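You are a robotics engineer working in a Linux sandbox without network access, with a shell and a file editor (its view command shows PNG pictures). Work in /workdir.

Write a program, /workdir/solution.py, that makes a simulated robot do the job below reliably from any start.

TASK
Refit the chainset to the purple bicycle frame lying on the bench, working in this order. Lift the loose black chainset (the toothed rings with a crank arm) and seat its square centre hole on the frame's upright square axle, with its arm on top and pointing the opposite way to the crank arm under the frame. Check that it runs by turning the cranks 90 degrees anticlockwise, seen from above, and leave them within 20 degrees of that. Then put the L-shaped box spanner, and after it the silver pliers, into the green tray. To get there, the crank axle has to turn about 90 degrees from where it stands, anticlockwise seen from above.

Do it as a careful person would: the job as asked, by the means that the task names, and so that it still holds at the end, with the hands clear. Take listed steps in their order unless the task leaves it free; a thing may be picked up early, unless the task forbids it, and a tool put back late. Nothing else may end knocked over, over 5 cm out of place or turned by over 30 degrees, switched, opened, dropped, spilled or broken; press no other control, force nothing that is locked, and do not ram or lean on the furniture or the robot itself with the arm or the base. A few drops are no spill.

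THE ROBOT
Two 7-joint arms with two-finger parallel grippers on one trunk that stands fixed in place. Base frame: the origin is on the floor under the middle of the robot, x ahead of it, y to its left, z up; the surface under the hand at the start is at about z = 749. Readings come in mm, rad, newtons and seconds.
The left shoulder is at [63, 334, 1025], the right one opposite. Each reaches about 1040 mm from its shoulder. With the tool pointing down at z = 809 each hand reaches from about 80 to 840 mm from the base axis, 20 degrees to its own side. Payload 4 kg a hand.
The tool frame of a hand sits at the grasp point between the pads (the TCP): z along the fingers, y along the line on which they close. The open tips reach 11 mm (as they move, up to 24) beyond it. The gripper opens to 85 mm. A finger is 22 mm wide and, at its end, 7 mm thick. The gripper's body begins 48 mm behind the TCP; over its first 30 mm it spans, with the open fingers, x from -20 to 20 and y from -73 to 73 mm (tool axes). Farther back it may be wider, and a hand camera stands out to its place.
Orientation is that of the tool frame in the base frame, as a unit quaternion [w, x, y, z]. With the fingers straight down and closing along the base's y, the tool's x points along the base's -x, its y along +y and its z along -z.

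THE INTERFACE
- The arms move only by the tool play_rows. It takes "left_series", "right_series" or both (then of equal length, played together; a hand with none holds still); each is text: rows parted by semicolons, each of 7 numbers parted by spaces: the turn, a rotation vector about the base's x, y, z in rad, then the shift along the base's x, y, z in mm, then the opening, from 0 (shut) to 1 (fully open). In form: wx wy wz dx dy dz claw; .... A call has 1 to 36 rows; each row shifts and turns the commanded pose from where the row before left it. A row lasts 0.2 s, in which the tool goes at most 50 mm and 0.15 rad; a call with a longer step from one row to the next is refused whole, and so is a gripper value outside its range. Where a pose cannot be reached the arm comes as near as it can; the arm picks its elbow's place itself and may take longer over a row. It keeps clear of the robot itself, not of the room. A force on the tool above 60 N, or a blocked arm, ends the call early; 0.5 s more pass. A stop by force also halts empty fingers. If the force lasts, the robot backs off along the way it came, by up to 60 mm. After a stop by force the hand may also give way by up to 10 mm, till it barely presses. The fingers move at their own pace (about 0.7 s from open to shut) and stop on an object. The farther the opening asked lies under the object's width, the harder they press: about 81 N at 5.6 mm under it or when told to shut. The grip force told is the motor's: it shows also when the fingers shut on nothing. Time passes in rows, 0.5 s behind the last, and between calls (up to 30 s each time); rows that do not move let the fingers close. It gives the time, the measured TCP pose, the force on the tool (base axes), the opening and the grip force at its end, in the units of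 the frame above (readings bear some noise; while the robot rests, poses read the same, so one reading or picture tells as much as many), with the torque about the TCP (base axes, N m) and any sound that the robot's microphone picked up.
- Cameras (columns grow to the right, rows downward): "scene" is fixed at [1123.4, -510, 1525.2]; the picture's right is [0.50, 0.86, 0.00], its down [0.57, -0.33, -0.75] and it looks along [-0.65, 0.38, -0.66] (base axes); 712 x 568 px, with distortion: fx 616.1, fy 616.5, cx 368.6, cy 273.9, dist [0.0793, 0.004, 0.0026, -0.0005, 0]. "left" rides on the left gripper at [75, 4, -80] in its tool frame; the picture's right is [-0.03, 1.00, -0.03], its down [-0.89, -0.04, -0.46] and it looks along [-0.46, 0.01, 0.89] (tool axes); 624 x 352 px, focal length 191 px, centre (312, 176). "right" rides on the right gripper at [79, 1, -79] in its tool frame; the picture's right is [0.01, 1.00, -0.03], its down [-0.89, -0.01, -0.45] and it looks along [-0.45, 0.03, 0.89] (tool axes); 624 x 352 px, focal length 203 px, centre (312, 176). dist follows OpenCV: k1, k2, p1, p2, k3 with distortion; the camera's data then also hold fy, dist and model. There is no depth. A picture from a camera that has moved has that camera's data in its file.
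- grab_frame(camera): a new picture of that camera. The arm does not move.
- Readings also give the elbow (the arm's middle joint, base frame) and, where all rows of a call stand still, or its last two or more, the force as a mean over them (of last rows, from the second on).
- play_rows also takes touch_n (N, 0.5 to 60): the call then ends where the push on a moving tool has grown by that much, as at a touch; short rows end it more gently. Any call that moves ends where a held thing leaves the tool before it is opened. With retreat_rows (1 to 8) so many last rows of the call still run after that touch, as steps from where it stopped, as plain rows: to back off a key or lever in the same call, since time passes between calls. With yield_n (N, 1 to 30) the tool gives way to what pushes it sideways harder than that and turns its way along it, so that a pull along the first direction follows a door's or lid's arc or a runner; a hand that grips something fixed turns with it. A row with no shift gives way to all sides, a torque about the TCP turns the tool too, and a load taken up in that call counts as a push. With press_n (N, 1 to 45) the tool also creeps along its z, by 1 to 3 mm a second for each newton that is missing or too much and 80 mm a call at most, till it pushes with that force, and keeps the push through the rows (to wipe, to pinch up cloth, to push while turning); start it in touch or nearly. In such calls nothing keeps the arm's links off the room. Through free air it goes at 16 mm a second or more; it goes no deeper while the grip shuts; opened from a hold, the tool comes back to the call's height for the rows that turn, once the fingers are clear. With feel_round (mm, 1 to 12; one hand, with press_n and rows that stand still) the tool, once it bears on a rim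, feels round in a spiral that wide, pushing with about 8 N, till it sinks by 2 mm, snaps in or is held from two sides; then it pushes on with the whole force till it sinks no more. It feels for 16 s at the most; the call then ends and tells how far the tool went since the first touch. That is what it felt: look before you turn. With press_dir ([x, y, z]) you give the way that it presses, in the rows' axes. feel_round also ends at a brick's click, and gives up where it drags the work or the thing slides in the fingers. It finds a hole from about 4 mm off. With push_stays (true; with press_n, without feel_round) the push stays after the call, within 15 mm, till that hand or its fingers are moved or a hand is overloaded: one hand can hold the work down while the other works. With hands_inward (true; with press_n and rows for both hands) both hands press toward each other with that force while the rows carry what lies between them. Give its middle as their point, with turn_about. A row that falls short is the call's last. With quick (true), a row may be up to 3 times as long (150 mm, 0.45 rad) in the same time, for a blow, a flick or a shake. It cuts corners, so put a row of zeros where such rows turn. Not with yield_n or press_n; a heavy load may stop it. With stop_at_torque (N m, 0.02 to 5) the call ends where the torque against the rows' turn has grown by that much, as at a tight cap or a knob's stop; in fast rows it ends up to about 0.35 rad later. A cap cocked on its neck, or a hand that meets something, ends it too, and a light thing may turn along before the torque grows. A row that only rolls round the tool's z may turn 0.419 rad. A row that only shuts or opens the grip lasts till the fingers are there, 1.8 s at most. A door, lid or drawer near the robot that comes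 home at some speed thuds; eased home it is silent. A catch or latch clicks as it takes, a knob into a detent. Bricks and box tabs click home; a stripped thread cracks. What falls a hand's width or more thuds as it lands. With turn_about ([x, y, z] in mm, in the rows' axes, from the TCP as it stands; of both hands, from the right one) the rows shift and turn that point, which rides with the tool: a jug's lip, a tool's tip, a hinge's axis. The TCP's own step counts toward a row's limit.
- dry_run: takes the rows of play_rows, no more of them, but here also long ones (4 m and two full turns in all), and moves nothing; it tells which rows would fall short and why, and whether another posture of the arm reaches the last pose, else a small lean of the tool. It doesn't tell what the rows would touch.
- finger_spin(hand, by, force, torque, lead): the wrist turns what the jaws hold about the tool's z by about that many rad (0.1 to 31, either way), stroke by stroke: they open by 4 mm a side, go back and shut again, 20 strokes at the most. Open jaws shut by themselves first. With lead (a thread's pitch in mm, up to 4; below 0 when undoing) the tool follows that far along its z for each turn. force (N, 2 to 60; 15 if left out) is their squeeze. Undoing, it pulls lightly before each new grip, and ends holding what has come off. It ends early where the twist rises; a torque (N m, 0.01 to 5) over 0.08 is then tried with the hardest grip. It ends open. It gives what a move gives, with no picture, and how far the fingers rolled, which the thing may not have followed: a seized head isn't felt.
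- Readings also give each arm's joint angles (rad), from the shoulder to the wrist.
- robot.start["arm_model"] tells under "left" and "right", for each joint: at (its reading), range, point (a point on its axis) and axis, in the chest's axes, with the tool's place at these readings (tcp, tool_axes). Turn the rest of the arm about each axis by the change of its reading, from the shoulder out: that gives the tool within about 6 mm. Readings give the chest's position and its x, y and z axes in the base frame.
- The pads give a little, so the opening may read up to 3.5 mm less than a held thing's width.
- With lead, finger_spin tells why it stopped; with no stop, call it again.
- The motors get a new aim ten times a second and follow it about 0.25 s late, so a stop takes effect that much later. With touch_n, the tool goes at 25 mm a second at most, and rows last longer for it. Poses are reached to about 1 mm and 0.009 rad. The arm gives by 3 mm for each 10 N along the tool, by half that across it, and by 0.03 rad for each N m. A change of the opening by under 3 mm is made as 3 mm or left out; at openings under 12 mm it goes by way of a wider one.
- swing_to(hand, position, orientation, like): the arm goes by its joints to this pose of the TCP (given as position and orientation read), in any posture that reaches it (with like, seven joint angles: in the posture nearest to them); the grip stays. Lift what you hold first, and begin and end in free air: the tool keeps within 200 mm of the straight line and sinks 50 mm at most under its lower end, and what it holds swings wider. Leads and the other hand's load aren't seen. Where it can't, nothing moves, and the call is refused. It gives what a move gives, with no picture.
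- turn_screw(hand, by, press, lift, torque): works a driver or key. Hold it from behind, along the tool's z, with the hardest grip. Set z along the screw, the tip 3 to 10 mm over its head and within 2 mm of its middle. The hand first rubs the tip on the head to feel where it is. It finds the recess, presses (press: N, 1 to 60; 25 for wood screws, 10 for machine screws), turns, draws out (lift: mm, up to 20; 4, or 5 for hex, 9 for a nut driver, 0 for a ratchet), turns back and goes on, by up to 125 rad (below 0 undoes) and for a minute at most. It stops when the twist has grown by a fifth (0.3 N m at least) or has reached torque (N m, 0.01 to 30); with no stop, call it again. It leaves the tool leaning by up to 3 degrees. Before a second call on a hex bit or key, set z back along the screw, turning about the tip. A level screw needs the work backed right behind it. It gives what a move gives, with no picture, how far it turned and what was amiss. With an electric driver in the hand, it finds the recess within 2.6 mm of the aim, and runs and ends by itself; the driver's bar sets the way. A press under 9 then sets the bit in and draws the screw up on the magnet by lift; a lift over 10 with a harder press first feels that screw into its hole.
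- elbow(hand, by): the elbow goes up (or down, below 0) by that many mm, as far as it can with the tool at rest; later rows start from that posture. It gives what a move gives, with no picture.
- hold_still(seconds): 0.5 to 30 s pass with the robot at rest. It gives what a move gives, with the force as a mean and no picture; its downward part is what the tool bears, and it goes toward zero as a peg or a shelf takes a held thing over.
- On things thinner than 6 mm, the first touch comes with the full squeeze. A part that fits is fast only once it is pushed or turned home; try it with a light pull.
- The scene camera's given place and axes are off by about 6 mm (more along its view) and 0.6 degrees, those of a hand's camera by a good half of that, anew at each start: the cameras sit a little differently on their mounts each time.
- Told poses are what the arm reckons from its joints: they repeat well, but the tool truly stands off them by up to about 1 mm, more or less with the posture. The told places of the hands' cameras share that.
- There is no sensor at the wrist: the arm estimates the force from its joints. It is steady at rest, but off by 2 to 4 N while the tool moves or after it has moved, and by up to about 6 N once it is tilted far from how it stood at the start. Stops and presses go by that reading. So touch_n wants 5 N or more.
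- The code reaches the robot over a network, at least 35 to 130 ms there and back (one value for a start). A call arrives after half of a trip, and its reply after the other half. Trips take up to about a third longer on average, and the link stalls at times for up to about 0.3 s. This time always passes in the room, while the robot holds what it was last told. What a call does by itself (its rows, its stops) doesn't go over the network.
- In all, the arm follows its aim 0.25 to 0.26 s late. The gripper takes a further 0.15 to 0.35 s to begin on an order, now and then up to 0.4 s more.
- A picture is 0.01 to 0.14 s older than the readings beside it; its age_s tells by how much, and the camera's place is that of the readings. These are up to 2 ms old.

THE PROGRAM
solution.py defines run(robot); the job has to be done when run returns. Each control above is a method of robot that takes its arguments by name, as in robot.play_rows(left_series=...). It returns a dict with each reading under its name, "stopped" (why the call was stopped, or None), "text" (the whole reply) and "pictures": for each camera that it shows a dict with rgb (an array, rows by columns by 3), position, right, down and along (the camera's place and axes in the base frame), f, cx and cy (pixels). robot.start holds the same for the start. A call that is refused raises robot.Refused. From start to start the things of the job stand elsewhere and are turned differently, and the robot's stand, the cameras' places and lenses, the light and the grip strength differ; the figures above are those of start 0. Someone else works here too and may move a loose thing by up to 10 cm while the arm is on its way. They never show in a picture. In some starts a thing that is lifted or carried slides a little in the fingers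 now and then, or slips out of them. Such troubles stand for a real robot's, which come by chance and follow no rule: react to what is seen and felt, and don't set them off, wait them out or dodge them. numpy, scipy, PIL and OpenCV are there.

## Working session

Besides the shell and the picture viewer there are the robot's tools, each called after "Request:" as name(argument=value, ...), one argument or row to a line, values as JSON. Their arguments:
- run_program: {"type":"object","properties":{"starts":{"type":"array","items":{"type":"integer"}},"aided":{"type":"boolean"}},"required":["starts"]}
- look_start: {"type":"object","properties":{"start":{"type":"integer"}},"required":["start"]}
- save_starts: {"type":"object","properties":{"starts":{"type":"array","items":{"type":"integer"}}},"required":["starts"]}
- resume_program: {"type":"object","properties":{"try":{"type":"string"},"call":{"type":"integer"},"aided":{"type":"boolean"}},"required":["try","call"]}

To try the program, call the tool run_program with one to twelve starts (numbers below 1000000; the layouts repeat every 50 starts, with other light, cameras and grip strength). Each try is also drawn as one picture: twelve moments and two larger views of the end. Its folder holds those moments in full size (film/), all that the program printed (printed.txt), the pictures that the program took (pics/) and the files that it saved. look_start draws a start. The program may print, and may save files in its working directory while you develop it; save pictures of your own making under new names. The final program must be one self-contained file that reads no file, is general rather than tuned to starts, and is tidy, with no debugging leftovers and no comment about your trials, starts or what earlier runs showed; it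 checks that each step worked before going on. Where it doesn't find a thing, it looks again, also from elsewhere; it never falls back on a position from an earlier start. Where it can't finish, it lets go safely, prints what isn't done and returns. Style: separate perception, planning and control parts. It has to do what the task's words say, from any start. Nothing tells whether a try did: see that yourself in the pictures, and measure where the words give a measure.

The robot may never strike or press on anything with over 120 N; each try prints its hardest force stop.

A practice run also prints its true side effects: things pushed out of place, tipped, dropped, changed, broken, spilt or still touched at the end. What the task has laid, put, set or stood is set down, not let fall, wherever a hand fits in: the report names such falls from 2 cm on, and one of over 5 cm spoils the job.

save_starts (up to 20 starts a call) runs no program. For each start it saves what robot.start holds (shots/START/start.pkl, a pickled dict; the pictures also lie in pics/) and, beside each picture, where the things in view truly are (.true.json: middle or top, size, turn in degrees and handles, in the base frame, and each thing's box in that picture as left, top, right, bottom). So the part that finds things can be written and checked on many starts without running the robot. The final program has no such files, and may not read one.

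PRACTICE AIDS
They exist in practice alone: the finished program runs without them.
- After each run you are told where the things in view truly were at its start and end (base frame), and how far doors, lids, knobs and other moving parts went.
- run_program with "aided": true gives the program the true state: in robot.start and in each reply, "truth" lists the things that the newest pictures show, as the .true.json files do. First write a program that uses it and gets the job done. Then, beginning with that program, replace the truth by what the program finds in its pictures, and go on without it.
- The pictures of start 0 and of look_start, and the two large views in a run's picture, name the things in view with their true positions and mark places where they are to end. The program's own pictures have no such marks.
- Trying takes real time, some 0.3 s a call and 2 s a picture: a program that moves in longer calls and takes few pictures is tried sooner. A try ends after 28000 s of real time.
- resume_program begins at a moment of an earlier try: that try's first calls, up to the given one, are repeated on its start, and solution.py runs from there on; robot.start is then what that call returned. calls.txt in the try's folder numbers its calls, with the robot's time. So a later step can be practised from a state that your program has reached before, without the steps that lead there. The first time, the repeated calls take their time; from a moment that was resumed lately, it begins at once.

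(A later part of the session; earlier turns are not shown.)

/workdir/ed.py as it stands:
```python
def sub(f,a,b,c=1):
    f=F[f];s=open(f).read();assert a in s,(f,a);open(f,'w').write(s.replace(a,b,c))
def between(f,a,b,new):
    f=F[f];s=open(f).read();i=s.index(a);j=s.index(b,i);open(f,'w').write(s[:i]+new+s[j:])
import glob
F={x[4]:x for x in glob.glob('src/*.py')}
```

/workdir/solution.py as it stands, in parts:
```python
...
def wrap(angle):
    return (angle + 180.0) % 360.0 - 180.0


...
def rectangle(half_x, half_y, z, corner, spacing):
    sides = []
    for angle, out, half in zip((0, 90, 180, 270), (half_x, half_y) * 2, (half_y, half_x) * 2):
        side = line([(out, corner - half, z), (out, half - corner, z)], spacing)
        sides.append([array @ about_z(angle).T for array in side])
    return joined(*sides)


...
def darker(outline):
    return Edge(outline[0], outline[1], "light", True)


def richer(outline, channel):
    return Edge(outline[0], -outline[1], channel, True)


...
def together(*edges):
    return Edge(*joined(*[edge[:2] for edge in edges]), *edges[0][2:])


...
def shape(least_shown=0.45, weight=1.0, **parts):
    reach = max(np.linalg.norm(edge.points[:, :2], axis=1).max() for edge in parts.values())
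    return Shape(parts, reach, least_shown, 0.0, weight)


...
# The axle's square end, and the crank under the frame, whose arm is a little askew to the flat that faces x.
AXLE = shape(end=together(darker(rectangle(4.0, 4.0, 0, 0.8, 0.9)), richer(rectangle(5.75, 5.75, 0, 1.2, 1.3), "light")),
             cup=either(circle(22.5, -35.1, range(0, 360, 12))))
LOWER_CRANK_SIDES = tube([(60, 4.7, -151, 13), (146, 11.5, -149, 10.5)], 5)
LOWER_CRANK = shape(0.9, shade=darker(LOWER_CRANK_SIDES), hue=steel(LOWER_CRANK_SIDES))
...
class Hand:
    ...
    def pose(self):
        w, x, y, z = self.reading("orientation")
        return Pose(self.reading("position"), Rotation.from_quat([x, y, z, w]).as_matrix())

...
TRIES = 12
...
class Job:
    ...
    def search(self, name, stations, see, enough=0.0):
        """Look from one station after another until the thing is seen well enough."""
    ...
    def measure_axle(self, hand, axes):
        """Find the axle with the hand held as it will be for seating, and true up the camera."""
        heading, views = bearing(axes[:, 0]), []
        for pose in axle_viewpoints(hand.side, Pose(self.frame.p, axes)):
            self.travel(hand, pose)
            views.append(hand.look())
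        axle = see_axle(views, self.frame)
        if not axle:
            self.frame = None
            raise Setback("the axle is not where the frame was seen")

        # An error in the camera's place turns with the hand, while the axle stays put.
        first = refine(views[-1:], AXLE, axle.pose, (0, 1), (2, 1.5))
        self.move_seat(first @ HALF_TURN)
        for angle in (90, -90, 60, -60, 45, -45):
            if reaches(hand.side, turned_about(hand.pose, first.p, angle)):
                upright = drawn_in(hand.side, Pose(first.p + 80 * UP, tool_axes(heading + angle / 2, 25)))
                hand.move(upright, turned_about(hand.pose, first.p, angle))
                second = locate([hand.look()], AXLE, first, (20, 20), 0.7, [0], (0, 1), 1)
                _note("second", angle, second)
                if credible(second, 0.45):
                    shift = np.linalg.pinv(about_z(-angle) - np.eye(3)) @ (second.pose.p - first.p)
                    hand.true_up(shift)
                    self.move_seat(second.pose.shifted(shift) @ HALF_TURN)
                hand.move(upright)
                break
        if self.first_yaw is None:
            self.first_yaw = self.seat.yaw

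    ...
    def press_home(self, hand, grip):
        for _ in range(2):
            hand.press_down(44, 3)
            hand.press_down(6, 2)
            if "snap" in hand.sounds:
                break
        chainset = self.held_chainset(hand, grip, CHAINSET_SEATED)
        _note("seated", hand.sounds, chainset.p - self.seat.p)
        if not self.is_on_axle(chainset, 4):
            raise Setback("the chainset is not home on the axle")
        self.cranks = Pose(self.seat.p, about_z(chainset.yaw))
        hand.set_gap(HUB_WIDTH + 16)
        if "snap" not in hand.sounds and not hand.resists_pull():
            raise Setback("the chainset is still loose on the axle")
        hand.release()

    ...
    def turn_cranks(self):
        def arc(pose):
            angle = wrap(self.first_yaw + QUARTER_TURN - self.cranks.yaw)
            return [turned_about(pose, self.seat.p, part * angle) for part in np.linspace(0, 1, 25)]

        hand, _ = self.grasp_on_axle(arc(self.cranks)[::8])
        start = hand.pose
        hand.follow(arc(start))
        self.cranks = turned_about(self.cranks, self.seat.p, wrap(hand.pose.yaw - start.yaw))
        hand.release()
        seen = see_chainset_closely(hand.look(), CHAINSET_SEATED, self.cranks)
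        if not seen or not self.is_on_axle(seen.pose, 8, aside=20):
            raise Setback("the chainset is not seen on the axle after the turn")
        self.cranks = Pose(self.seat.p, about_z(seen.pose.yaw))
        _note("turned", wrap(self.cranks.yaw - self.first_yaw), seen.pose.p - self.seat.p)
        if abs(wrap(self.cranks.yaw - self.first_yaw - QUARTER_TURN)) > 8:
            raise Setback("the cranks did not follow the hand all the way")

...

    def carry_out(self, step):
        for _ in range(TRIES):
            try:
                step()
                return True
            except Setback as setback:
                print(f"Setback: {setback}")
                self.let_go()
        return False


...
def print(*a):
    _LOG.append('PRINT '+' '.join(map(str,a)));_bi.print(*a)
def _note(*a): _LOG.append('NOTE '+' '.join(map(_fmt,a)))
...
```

```bash
cd /workdir && cat src/d_planning.py src/e_control.py; cat mk.sh; cat src/z_dev.py
```

```text
# ======================================================================================
# Planning
# ======================================================================================

SHOULDERS = {"left": np.array([60.0, 330.0, 1025.0]), "right": np.array([60.0, -330.0, 1025.0])}
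UPPER_ARM, FOREARM, HAND_LENGTH = 420.0, 315.0, 310.0
WRIST_NEAREST, WRIST_FARTHEST = 275.0, 720.0
TWIST_LIMIT, BEND_LIMIT = 150.0, 115.0
LEAST_CLEARANCE, ROUTE_CLEARANCE, AMPLE_CLEARANCE = 10.0, 26.0, 35.0
EDGE_MARGIN = 65.0
WIDEST_SWERVE = 160
HOVER = 90.0
HUB_GRIP_LIFT = 2.0
TOOL_GRIP_HEIGHT = 25.4


def wrist_offset(side, pose):
    return pose.p - HAND_LENGTH * pose.R[:, 2] - SHOULDERS[side]


def wrist_twist(side, pose):
    return wrap(pose.yaw - bearing(wrist_offset(side, pose)))


def elbow_offset(side, pose):
    """About where the elbow is, from the shoulder, if it stands as high as it can."""
    wrist = wrist_offset(side, pose)
    span = np.linalg.norm(wrist)
    spread = np.arccos(min((UPPER_ARM ** 2 + span ** 2 - FOREARM ** 2) / (2 * UPPER_ARM * span), 1.0))
    pitch = np.arcsin(wrist[2] / span) + spread
    return UPPER_ARM * (np.cos(pitch) * direction(bearing(wrist)) + np.sin(pitch) * UP)


def wrist_bend(side, pose):
    forearm = wrist_offset(side, pose) - elbow_offset(side, pose)
    return np.degrees(np.arccos(np.clip(forearm @ pose.R[:, 2] / FOREARM, -1.0, 1.0)))


def reaches(side, *poses):
    return all(WRIST_NEAREST <= np.linalg.norm(wrist_offset(side, pose)) <= WRIST_FARTHEST
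               and abs(wrist_twist(side, pose)) <= TWIST_LIMIT and wrist_bend(side, pose) <= BEND_LIMIT
               for pose in poses)


def reaches_down_to(side, pose):
    return reaches(side, pose, pose.shifted(HOVER * UP))


def drawn_in(side, pose):
    """The pose, moved level toward the shoulder as far as it takes to reach it."""
    offset = wrist_offset(side, pose)
    excess = np.hypot(*offset[:2]) - np.sqrt(WRIST_FARTHEST ** 2 - offset[2] ** 2)
    return pose.shifted(-max(excess, 0.0) * direction(bearing(offset)))


def interpolate(side, waypoints, pace):
    """Poses at most `pace` apart through the waypoints, turning the way that the wrist can."""
    poses = [waypoints[0]]
    for start, goal in zip(waypoints, waypoints[1:]):
        swing = wrap(bearing(wrist_offset(side, goal)) - bearing(wrist_offset(side, start)))
        turn = swing + wrist_twist(side, goal) - wrist_twist(side, start)
        lean = Rotation.from_matrix(about_z(-turn) @ goal.R @ start.R.T).as_rotvec()
        angle = abs(np.radians(turn)) + np.linalg.norm(lean)
        count = int(np.ceil(max(np.linalg.norm(goal.p - start.p) / pace, angle / 0.14)))
        poses += [Pose(start.p + t * (goal.p - start.p), about_z(t * turn) @ rotation(t * lean) @ start.R)
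                  for t in np.linspace(0, 1, count + 1)[1:]]
    return poses


def clearance(body, pose, obstacles, rise=0.0):
    """The least gap between two sets of spheres, as the body moves up from the pose by `rise`."""
    centres = pose.apply(body[:, :3])
    above = obstacles[:, 2] - centres[:, 2:]
    distances = np.hypot(cdist(centres[:, :2], obstacles[:, :2]), above - np.clip(above, 0.0, rise))
    return np.min(distances - obstacles[:, 3] - body[:, 3:], initial=np.inf)


def plan_gap(spheres, others):
    """The least gap between two sets of spheres, seen from above."""
    return (cdist(spheres[:, :2], others[:, :2]) - others[:, 3] - spheres[:, 3:]).min()


def skirting(side, waypoints, has_room):
    """The cost and waypoints of a level way that bends toward the robot just enough to have room all along."""
    poses = interpolate(side, waypoints, 24)
    needs = np.array([next((swerve for swerve in range(0, WIDEST_SWERVE, 4)
                            if has_room(pose.shifted([-swerve, 0, 0]))), WIDEST_SWERVE) for pose in poses])
    steps = np.arange(len(poses))
    swerves = (needs - 14 * np.abs(steps[:, None] - steps)).max(axis=1)
    bent = [pose.shifted([-swerve, 0, 0]) for pose, swerve in zip(poses, swerves)]
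    if not reaches(side, *itertools.compress(bent, swerves)):
        return np.inf, None
    cost = swerves.mean() - min(pose.p[0] for pose in bent)
    return cost, [poses[0], *bent, poses[-1]] if swerves.any() else waypoints


def crossings(side, rise, fall, spare_room):
    """Level ways between two poses: the straight one, then those that swerve least toward the bench's edge.

    The hand may turn all along the way, or only before or after its tightest place.
    """
    yield [rise, fall]
    tightest = min(interpolate(side, [rise, fall], 20), key=spare_room)
    vias = [Pose(tightest.p, like.R) for like in (tightest, rise, fall)]
    for _, way in cheapest_first(skirting(side, [rise, via, fall], lambda pose: spare_room(pose) > 2)
                                 for via in vias if abs(wrist_twist(side, via)) <= TWIST_LIMIT):
        yield way


def plan_route(side, start, goal, body, obstacles, heights):
    """Waypoints up, across and down, at the first of the heights at which there is room; None if there is none."""
    ends = [(end, clearance(body, end, obstacles)) for end in (start, goal)]

    def room_beyond(wanted, pose):
        near_ends = [room - 4 + 0.2 * np.hypot(*(pose.p - end.p)[:2]) for end, room in ends]
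        return clearance(body, pose, obstacles) - min(wanted, *near_ends)

    for wanted, height in itertools.product(np.linspace(ROUTE_CLEARANCE, LEAST_CLEARANCE, 3), heights):
        spare_room = functools.partial(room_beyond, wanted)
        rise, fall = (drawn_in(side, pose.at_height(max(height, start.p[2], goal.p[2]))) for pose in (start, goal))
        for crossing in crossings(side, rise, fall, spare_room):
            if all(spare_room(pose) >= 0 for pose in interpolate(side, [start, *crossing, goal], 20)):
                return [*crossing, goal]
    return None


def plan_lift(side, start, inward, on_bench, hemmed_in):
    """Waypoints that take a tool up and away from the bench's edge, which may be by the outermost known point."""
    step = max((on_bench @ inward).min() + EDGE_MARGIN - start.p @ inward, 0.0)
    raised = start.shifted((TRAY_HEIGHT + 15) * UP)
    return [raised if hemmed_in else start.shifted(12 * UP), drawn_in(side, raised.shifted(step * inward))]


def turned_about(pose, centre, angle):
    return Pose(centre + about_z(angle) @ (pose.p - centre), about_z(angle) @ pose.R)


def leverage(side, pose):
    """How far elbow, wrist and TCP together stand out from the shoulder, whose load goes with it."""
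    wrist = wrist_offset(side, pose)
    return (elbow_offset(side, pose) + wrist + pose.p - SHOULDERS[side]) @ direction(bearing(wrist))


def axle_viewpoints(side, on_axle):
    """Three places from which a hand, turned as given, sees the axle: behind, beside and above it."""
    def viewpoint(*offset):
        return drawn_in(side, on_axle.shifted(about_z(on_axle.yaw) @ offset))

    back = next((back for back in (130, 100, 70) if reaches(side, viewpoint(-back, 0, 100))), 40)
    return [viewpoint(-back, 0, 60), viewpoint(-40, -40, 60), viewpoint(0, 0, 50)]


def hub_grip(heading, tilt):
    """The hand in the chainset's frame, leaning, with the pads' corners on the sides of the hub."""
    axes = tool_axes(heading, tilt)
    corner = axes @ [-11.0, 0.0, fingertip_reach(HUB_WIDTH)]
    return Pose(-corner - (RING_FACE_DEPTH - HUB_GRIP_LIFT) * UP, axes)


def plan_hub_grip(chainset_poses, obstacles, carried):
    """The hand and grip that best hold the chainset in all these poses, or None.

    For carrying, the hand leans low: that spares the shoulder and limits how far the load can tip.
    """
    options = []
    for side, way, skew, tilt in itertools.product(SHOULDERS, (0, 180), range(-30, 31, 5), range(18, 47, 4)):
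        grip = hub_grip(way + skew, tilt)
        poses = [pose @ grip for pose in chainset_poses]
        if not reaches(side, *poses, *[pose.shifted(60 * UP) for pose in poses]):
            continue
        if max(pose.slope for pose in poses) > 65:
            continue
        strain = max(leverage(side, pose) for pose in poses) if carried else 0.0
        room = min(clearance(HAND_BODY[len(FINGERTIPS):], pose.shifted(25 * UP), obstacles, 40) for pose in poses)
        options.append((strain + 2 * abs(tilt - 34) + 0.5 * abs(skew) + crowding(room), side, grip))
    return next((option[1:] for option in cheapest_first(options)), None)


def plan_sidestep(chainset, obstacles):
    """The shortest level step after which nothing is in the way above the chainset."""
    steps = [length * direction(way) for length in range(0, 121, 20) for way in range(0, 360, 30)]
    return max(steps, key=lambda step: min(clearance(CHAINSET_BODY, chainset.shifted(step), obstacles, AXLE_HEIGHT),
                                           LEAST_CLEARANCE))


def tool_grips(hold, tilt=0.0):
    """The hand in a tool's frame, with the fingertips just off the bench, either way round."""
    return [Pose([hold, 0, TOOL_GRIP_HEIGHT], tool_axes(heading, tilt)) for heading in (0, 180)]


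def tool_viewpoint(side, above, obstacles):
    """A little ahead of a pose above a tool, if there is room, since the camera looks backward."""
    ahead = above.shifted(22 * direction(above.yaw))
    return ahead if reaches(side, ahead) and clearance(HAND_BODY, ahead, obstacles, HOVER) > ROUTE_CLEARANCE else above


def loaded_hand(load, grip):
    return np.vstack([HAND_BODY, placed(load, grip.inverse())])


def footprint(load, grip):
    return np.vstack([load, placed(FINGERTIPS, grip)])


def cheapest_first(options):
    return sorted((option for option in options if option[0] < np.inf), key=lambda option: option[0])


def crowding(room):
    return max(AMPLE_CLEARANCE - room, 0.0) ** 2 / 5 if room >= LEAST_CLEARANCE else np.inf


def tray_places(side, load, grip, tray, obstacles):
    """The cost and pose of each place in the tray where this hand can lay what it holds."""
    obstacles = obstacles[(np.abs(tray.inverse().apply(obstacles[:, :3])[:, :2]) < TRAY_HALF + 90).all(axis=1)]
    body, places = loaded_hand(load, grip), []
    for yaw in (0, 180, 12, -12, 168, -168, 25, -25, 155, -155):
        turned = placed(footprint(load, grip), Pose([0, 0, 0], about_z(yaw)))
        low = (turned[:, 3:] - turned[:, :2]).max(axis=0) - TRAY_HALF + TRAY_WALL
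        high = TRAY_HALF - TRAY_WALL - (turned[:, 3:] + turned[:, :2]).max(axis=0)
        for spot in itertools.product(range(-96, 97, 12), range(-45, 46, 5)):
            margin = min(*(spot - low), *(high - spot))
            if margin < 8:
                continue
            place = tray @ Pose([*spot, TRAY_FLOOR], about_z(yaw))
            if reaches_down_to(side, place @ grip):
                cost = (2 * max(16 - margin, 0) + 0.1 * abs(spot[0]) + 0.3 * abs(wrap(2 * yaw))
                        + crowding(clearance(body, place @ grip, obstacles, HOVER)))
                places.append((cost, place))
    return cheapest_first(places)


def plan_tray_place(side, load, yaw, grip, tray, obstacles, neighbours):
    """The cost and pose of the best place, beside the other tool, for a load that now lies at this yaw.

    `neighbours` lists the cost and the spheres of each place where the other lies or may be laid.
    """
    best = (np.inf, None)
    places = cheapest_first((cost + 0.06 * abs(wrap(place.yaw - yaw)), place)
                            for cost, place in tray_places(side, load, grip, tray, obstacles))
    for own_cost, place in places:
        tool, tips = placed(load, place), placed(FINGERTIPS, place @ grip)
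        for other_cost, other in neighbours:
            if own_cost + other_cost >= best[0]:
                break
            cost = (own_cost + other_cost + 5 * np.clip(10 - plan_gap(tool, other), 0, 12)
                    + 10 * max(4 - plan_gap(tips, other), 0))
            best = (cost, place) if cost < best[0] else best
    return best


def places_to_keep_free(tool, tray, obstacles):
    """Where a tool may be laid later, in the form that plan_tray_place takes as neighbours."""
    load = tool_body(tool.shapes[0])
    places = cheapest_first(place for side, grip in itertools.product(SHOULDERS, tool_grips(tool.holds[0]))
                            for place in tray_places(side, load, grip, tray, obstacles))
    return [(cost, placed(load, place)) for cost, place in places[:400]]


def possible_picks(hold, pose, obstacles, tilt=0.0):
    """The cost, hand and grip of each way to take a tool where it lies."""
    picks = []
    for side, grip in itertools.product(SHOULDERS, tool_grips(hold, tilt)):
        if reaches_down_to(side, pose @ grip):
            cost = crowding(clearance(HAND_BODY, pose @ grip, obstacles, HOVER))
            picks.append((cost + 0.03 * abs(wrist_twist(side, pose @ grip)), side, grip))
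    return cheapest_first(picks)


def plan_handover_place(side, grip, load, on_bench, clutter, obstacles):
    """The roomiest place that both hands reach, well inside the points known to be on the bench."""
    borders, options = ConvexHull(on_bench[:, :2], qhull_options="QJ").equations, []
    for x, y in itertools.product(range(260, 720, 20), range(-360, 361, 20)):
        margin = -(borders @ [x, y, 1]).max()
        for yaw in range(0, 360, 30) if margin > 0 else ():
            place = Pose([x, y, on_bench[0, 2]], about_z(yaw))
            if reaches_down_to(side, place @ grip):
                gap = plan_gap(placed(footprint(load, grip), place), clutter)
                if gap > LEAST_CLEARANCE:
                    options.append((max(130 - gap, 0) ** 2 + 4 * max(50 - margin, 0) ** 2, place))
    for _, place in cheapest_first(options):
        if (any(other != side and cost < 5 for cost, other, _ in possible_picks(grip.p[0], place, obstacles))
                and clearance(loaded_hand(load, grip), place @ grip, obstacles, HOVER) > AMPLE_CLEARANCE):
            return place
    return None


def beyond_rim(tray, sighting):
    """How far each point of a tool's outline lies outside the tray, seen from above."""
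    points = (tray.inverse() @ sighting.pose).apply(outline_points(sighting.shape))
    return (np.abs(points[:, :2]) - TRAY_HALF).max(axis=1)


def lies_in(tray, sighting):
    return beyond_rim(tray, sighting).max() < 2


def has_finger_room(tray, pose, hold, others):
    """Whether the fingers, taking a tool in the tray, keep clear of its walls and of the others in it."""
    sweep = placed(balls(FINGERTIPS), tray.inverse() @ pose @ tool_grips(hold)[0])
    return ((np.abs(sweep[:, :2]) + sweep[:, 3:] < TRAY_HALF - TRAY_WALL).all()
            and all(plan_gap(sweep, other) > -4 for other in others))
# ======================================================================================
# Control
# ======================================================================================

FULLY_OPEN = 85.0
ROWS_PER_CALL = 36
STILL = np.zeros(6)


class Setback(Exception):
    """A step did not work out; it may on another try."""


class Obstructed(Setback):
    """The fingers came down on something beside the thing that they were to take."""


class Hand:
    """One arm with its gripper and camera. Both hands share the dict of latest readings."""

    def __init__(self, robot, side, readings):
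        self.robot, self.side, self.readings = robot, side, readings
        self.gap = FULLY_OPEN
        self.camera_error = np.zeros(3)
        self.taken_from = None
        self.sounds = ""

    def reading(self, name):
        return self.readings[f"{self.side}_{name}"]

    @property
    def pose(self):
        w, x, y, z = self.reading("orientation")
        return Pose(self.reading("position"), Rotation.from_quat([x, y, z, w]).as_matrix())

    @property
    def opening(self):
        return self.reading("opening")

    @property
    def is_holding(self):
        return self.gap == 0 and self.opening > 4

    @property
    def is_pushed(self):
        x, y, z = self.reading("contact_force")
        return np.linalg.norm([x, y, max(z, 0.0)]) > 15

    @property
    def is_contorted(self):
        """Whether the wrist is bent backward, or a joint has rolled nearly to its end."""
        joints = np.degrees(self.reading("joint angles"))
        return joints[5] < 0 or (np.abs(joints[2::2]) > (110, 130, 170)).any()

    def look(self, scale=1.0):
        picture = self.robot.grab_frame(camera=self.side)["pictures"][self.side]
        view = View(picture, self.pose.R @ self.camera_error, scale)
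        view.hide([self.pose.apply(block) for block in gripper_blocks(self.opening)])
        return view

    def true_up(self, shift):
        """Take it that what the camera sees from here truly lies this much farther on."""
        self.camera_error += self.pose.R.T @ shift

    def play(self, steps, **options):
        """Play steps of (turn, shift); returns why they were stopped, if they were."""
        rows = [" ".join(f"{value:.5f}" for value in (*step, self.gap / FULLY_OPEN)) for step in steps]
        for first in range(0, len(rows), ROWS_PER_CALL):
            series = {f"{self.side}_series": "; ".join(rows[first:first + ROWS_PER_CALL])}
            try:
                reply = self.robot.play_rows(**series, **options)
            except self.robot.Refused as refusal:
                raise Setback(f"a move was refused: {refusal}") from refusal
            self.readings.update(reply)
            self.sounds += str(reply.get("heard", ""))
            if reply["stopped"]:
                return reply["stopped"]
        return None

    def follow(self, poses, **options):
        steps = [np.r_[a.turn_to(b), b.p - a.p] for a, b in zip(poses, poses[1:])]
        return self.play(steps + [STILL], **options)

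    def move(self, *waypoints, pace=45.0):
        """Go through free air, and make sure of arriving."""
        for _ in range(3):
            stop = self.follow(interpolate(self.side, [self.pose, *waypoints], pace))
            if stop:
                raise Setback(f"the {self.side} arm stopped: {stop}")
            if self.is_pushed:
                raise Setback(f"the {self.side} arm has met something")
            waypoints = waypoints[-1:]
            if self.pose.is_near(waypoints[0], 3.5, 1.5) or not self.pose.is_near(waypoints[0], 80, 40):
                break
        if not self.pose.is_near(waypoints[0], 8, 3):
            raise Setback(f"the {self.side} arm fell short of its goal")

    def swing(self, goal, posture):
        """Go to a pose and leave the arm in a posture like the given one."""
        try:
            x, y, z, w = Rotation.from_matrix(goal.R).as_quat().tolist()
            self.readings.update(self.robot.swing_to(hand=self.side, position=goal.p.tolist(),
                                                     orientation=[w, x, y, z], like=list(posture)))
        except self.robot.Refused:
            pass
        if not self.pose.is_near(goal, 8, 3):
            self.move(goal)

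    def unwind(self):
        """Roll the wrist to the middle of its range."""
        roll = self.reading("joint angles")[6] * (-1 if self.side == "left" else 1)
        count = int(abs(roll) / 0.35) + 1
        self.play([np.r_[self.pose.R[:, 2] * roll / count, 0, 0, 0]] * count)

    def rise(self, height, pace=30.0):
        self.move(drawn_in(self.side, self.pose.shifted(height * UP)), pace=pace)

    def touch_down(self, expected, force, beyond=30.0):
        """Go down, slowly near the expected pose, until something is felt; False if nothing is."""
        for threshold in (force, force + 4):
            slow_from = expected.at_height(min(self.pose.p[2], expected.p[2] + 9))
            poses = (interpolate(self.side, [self.pose, slow_from], 4.5)
                     + interpolate(self.side, [slow_from, expected.shifted(-beyond * UP)], 2.0)[1:])
            was_holding = self.is_holding
            if not self.follow(poses, touch_n=threshold):
                return False
            if was_holding and not self.is_holding:
                raise Setback("the load left the fingers on the way down")
            if self.pose.p[2] < expected.p[2] + 8:
                break
        return True

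    def press_down(self, force, seconds, **options):
        self.play([STILL] * round(5 * seconds), press_n=force, press_dir=[0, 0, -1], **options)

    def resists_pull(self):
        """Whether what is between the fingers stays down under a light pull."""
        self.set_gap(0)
        start, pull = self.pose, np.array([np.r_[0, 0, 0, 1.5 * UP]] * 7 + [STILL] * 2)
        self.play(pull)
        risen = self.pose.p[2] - start.p[2]
        self.play(-pull)
        return risen < 3

    def set_gap(self, gap):
        self.gap = gap
        self.play([STILL] * 2)

    def grasp(self, expected, gap, widths, lift):
        """Feel for the surface beside a thing with the open fingers, lift off it and shut them."""
        self.set_gap(gap)
        if not self.touch_down(expected.shifted(-lift * UP), 6):
            raise Setback("the fingers felt nothing where the thing was seen")
        if self.pose.p[2] > expected.p[2] + 18:
            raise Obstructed("the fingers met something on the way down")
        self.play([np.r_[0, 0, 0, lift * UP]])
        self.set_gap(0)
        if not widths[0] <= self.opening <= widths[1]:
            raise Setback(f"the fingers shut to {self.opening:.0f} mm, which does not fit the thing")

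    def release(self):
        """Open just enough, and draw the fingers up and away."""
        self.taken_from = None
        if self.gap == 0:
            self.set_gap(min(self.opening + 16, FULLY_OPEN))
        self.rise(HOVER)
        self.set_gap(FULLY_OPEN)


#!/bin/bash
cd /workdir
python - "$1" <<'P'
import glob,sys
parts=[open(f).read().strip('\n') for f in sorted(glob.glob('src/[a-f]_*.py'))]
s='\n\n\n'.join(parts)+'\n'
if sys.argv[1]!='final': s+=open('src/z_dev.py').read()
open('solution.py','w').write(s)
P
python -c "import solution" && wc -l solution.py


# ---------------------------------------------------------------- development wrapper
import pickle as _pk, time as _tm, traceback as _tb, builtins as _bi
_LOG=[];_REC=[];_ARGS=[]
def _fmt(v):
    if isinstance(v,Sighting): return '%s s=%.2f'%(_fmt(v.pose),v.score)
    if isinstance(v,Pose): return '(%.1f %.1f %.1f y%.1f t%.1f)'%(*v.p,v.yaw,v.slope)
    if isinstance(v,(tuple,list)): return '['+' '.join(_fmt(x) for x in v)+']'
    if isinstance(v,float): return '%.2f'%v
    return str(v)[:40].replace('\n',' ')
def print(*a):
    _LOG.append('PRINT '+' '.join(map(str,a)));_bi.print(*a)
def _note(*a): _LOG.append('NOTE '+' '.join(map(_fmt,a)))
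class _Spy:
    def __init__(s,r): s.r=r;s.start=r.start;s.Refused=r.Refused;s.n=0;s.keep('start',{},r.start)
    def keep(s,name,k,r):
        d=dict(r);d['pictures']={c:{a:b for a,b in p.items() if a!='rgb'} for c,p in r.get('pictures',{}).items()}
        _REC.append((s.n,name,k,d))
    def __getattr__(s,name):
        def f(**k):
            s.n+=1
            try: r=getattr(s.r,name)(**k)
            except s.r.Refused as e:
                _LOG.append(f'{s.n} {name} REFUSED {e}');_REC.append((s.n,name,k,str(e)));raise
            s.keep(name,k,r)
            h=k.get('hand') or ('left' if 'left_series' in k else 'right' if 'right_series' in k else None)
            if h and h+'_position' in r:
                w,x,y,z=r[h+'_orientation'];P=Pose(r[h+'_position'],Rotation.from_quat([x,y,z,w]).as_matrix())
                o={a:b for a,b in k.items() if a in('touch_n','press_n','feel_round')}
                _LOG.append('%d t%.0f %s %s n%d %s %s op%.1f F%s q%s %s %s'%(s.n,r['time_s'],name[:5],h[0],k.get(h+'_series','').count(';')+1,o or '',_fmt(P),r[h+'_opening'],r[h+'_contact_force'],np.degrees(r[h+'_joint angles']).round().astype(int).tolist(),(r['stopped'] or '')[:45],r.get('heard','')))
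            else: _LOG.append(f'{s.n} {name} {k}')
            return r
        return f
def _trace(name):
    g=globals()[name]
    def f(*a,**k):
        t=_tm.process_time();r=g(*a,**k);_ARGS.append((len(_REC)-1,name,[(x.p,x.R) if isinstance(x,Pose) else x.name if isinstance(x,Tool) else list(x.parts) if isinstance(x,Shape) else x if isinstance(x,float) else None for x in a]));_LOG.append('    %s -> %s  %.1fs'%(name,_fmt(r),_tm.process_time()-t));return r
    globals()[name]=f
for _n in [n for n in list(globals()) if n.startswith('see_')]+['plan_hub_grip','plan_tray_place','plan_handover_place']: _trace(_n)
_cred=credible
def credible(s,l):
    if s.score<l:_LOG.append('    rejected '+_fmt(s))
    return _cred(s,l)
_look=Hand.look
def _lk(s,*a,**k):
    v=_look(s,*a,**k);_REC[-1][2]['err']=(s.pose.R@s.camera_error).tolist();return v
Hand.look=_lk
_run=run
def run(robot):
    np.set_printoptions(precision=1,suppress=True)
    spy=_Spy(robot)
    try: _run(spy)
    except Exception: print(_tb.format_exc())
    open('log.txt','w').write('\n'.join(_LOG)+'\n');_pk.dump(_REC,open('rec.pkl','wb'));_pk.dump(_ARGS,open('args.pkl','wb'))
```

```bash
cd /workdir && cp -r src src_bak35 && python3 - <<'P'
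from ed import *
sub('f','''                _note("second", angle, second)\n''','')
sub('f','''        _note("seated", hand.sounds, chainset.p - self.seat.p)\n''','')
sub('f','''        _note("turned", wrap(self.cranks.yaw - self.first_yaw), seen.pose.p - self.seat.p)\n''','')
sub('f','''    def carry_out(self, step):
        for _ in range(TRIES):
            try:
                step()
                return True
            except Setback as setback:''','''    def carry_out(self, step):
        """Try a step until it works. A fit or plan that breaks down numerically counts as a setback."""
        for _ in range(TRIES):
            try:
                step()
                return True
            except (Setback, ValueError) as setback:''')
sub('b','''AXLE = shape(end=together(darker(rectangle(4.0, 4.0, 0, 0.8, 0.9)), richer(rectangle(5.75, 5.75, 0, 1.2, 1.3), "light")),
''','''AXLE = shape(end=together(darker(rectangle(4.0, 4.0, 0, 0.8, 0.9)),
                          richer(rectangle(5.75, 5.75, 0, 1.2, 1.3), "light")),
''')
P
./mk.sh final
python3 - <<'P'
import ast,re,builtins,collections
s=open('/workdir/solution.py').read()
print([ (i+1,len(l)) for i,l in enumerate(s.splitlines()) if len(l)>120 or l!=l.rstrip()])
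t=ast.parse(s)
words=collections.Counter(re.findall(r'[A-Za-z_]\w*',s))
defs=set()
for n in ast.walk(t):
    if isinstance(n,(ast.FunctionDef,ast.ClassDef)): defs.add(n.name)
    elif isinstance(n,ast.Name) and isinstance(n.ctx,ast.Store): defs.add(n.id)
    elif isinstance(n,ast.arg): defs.add(n.arg)
    elif isinstance(n,ast.alias): defs.add((n.asname or n.name))
    elif isinstance(n,ast.ExceptHandler) and n.name: defs.add(n.name)
loads=collections.Counter(n.id for n in ast.walk(t) if isinstance(n,ast.Name) and isinstance(n.ctx,ast.Load))
attrs=collections.Counter(n.attr for n in ast.walk(t) if isinstance(n,ast.Attribute) and isinstance(n.ctx,ast.Load))
print('unused',[d for d in defs if not loads[d] and not attrs[d]])
print('undefined',[l for l in loads if l not in defs and not hasattr(builtins,l)])
st={n.attr for n in ast.walk(t) if isinstance(n,ast.Attribute) and isinstance(n.ctx,ast.Store)}
print('attrs never read',[a for a in st if not attrs[a]])
# unused args/locals per function
for f in ast.walk(t):
    if isinstance(f,ast.FunctionDef):
        ld={n.id for n in ast.walk(f) if isinstance(n,ast.Name) and isinstance(n.ctx,ast.Load)}
        sv={n.id for n in ast.walk(f) if isinstance(n,ast.Name) and isinstance(n.ctx,ast.Store)}|{a.arg for a in f.args.args}
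        u=[x for x in sv-ld if x not in('_','self')]
        if u: print(f.name,u)
print([l for l in s.splitlines() if re.search(r'print\(|open\(|_note|debug|TODO|trial',l)])
P
```

```text
1614 solution.py
[]
unused ['__init__', 'run', '_', '__matmul__']
undefined []
attrs never read []
['def footprint(load, grip):', '        turned = placed(footprint(load, grip), Pose([0, 0, 0], about_z(yaw)))', '                gap = plan_gap(placed(footprint(load, grip), place), clutter)', '                print(f"Setback: {setback}")', '        print(f"Done: {steps.pop(0)[0]}")', '        print(f"NOT done: {name}")']
```

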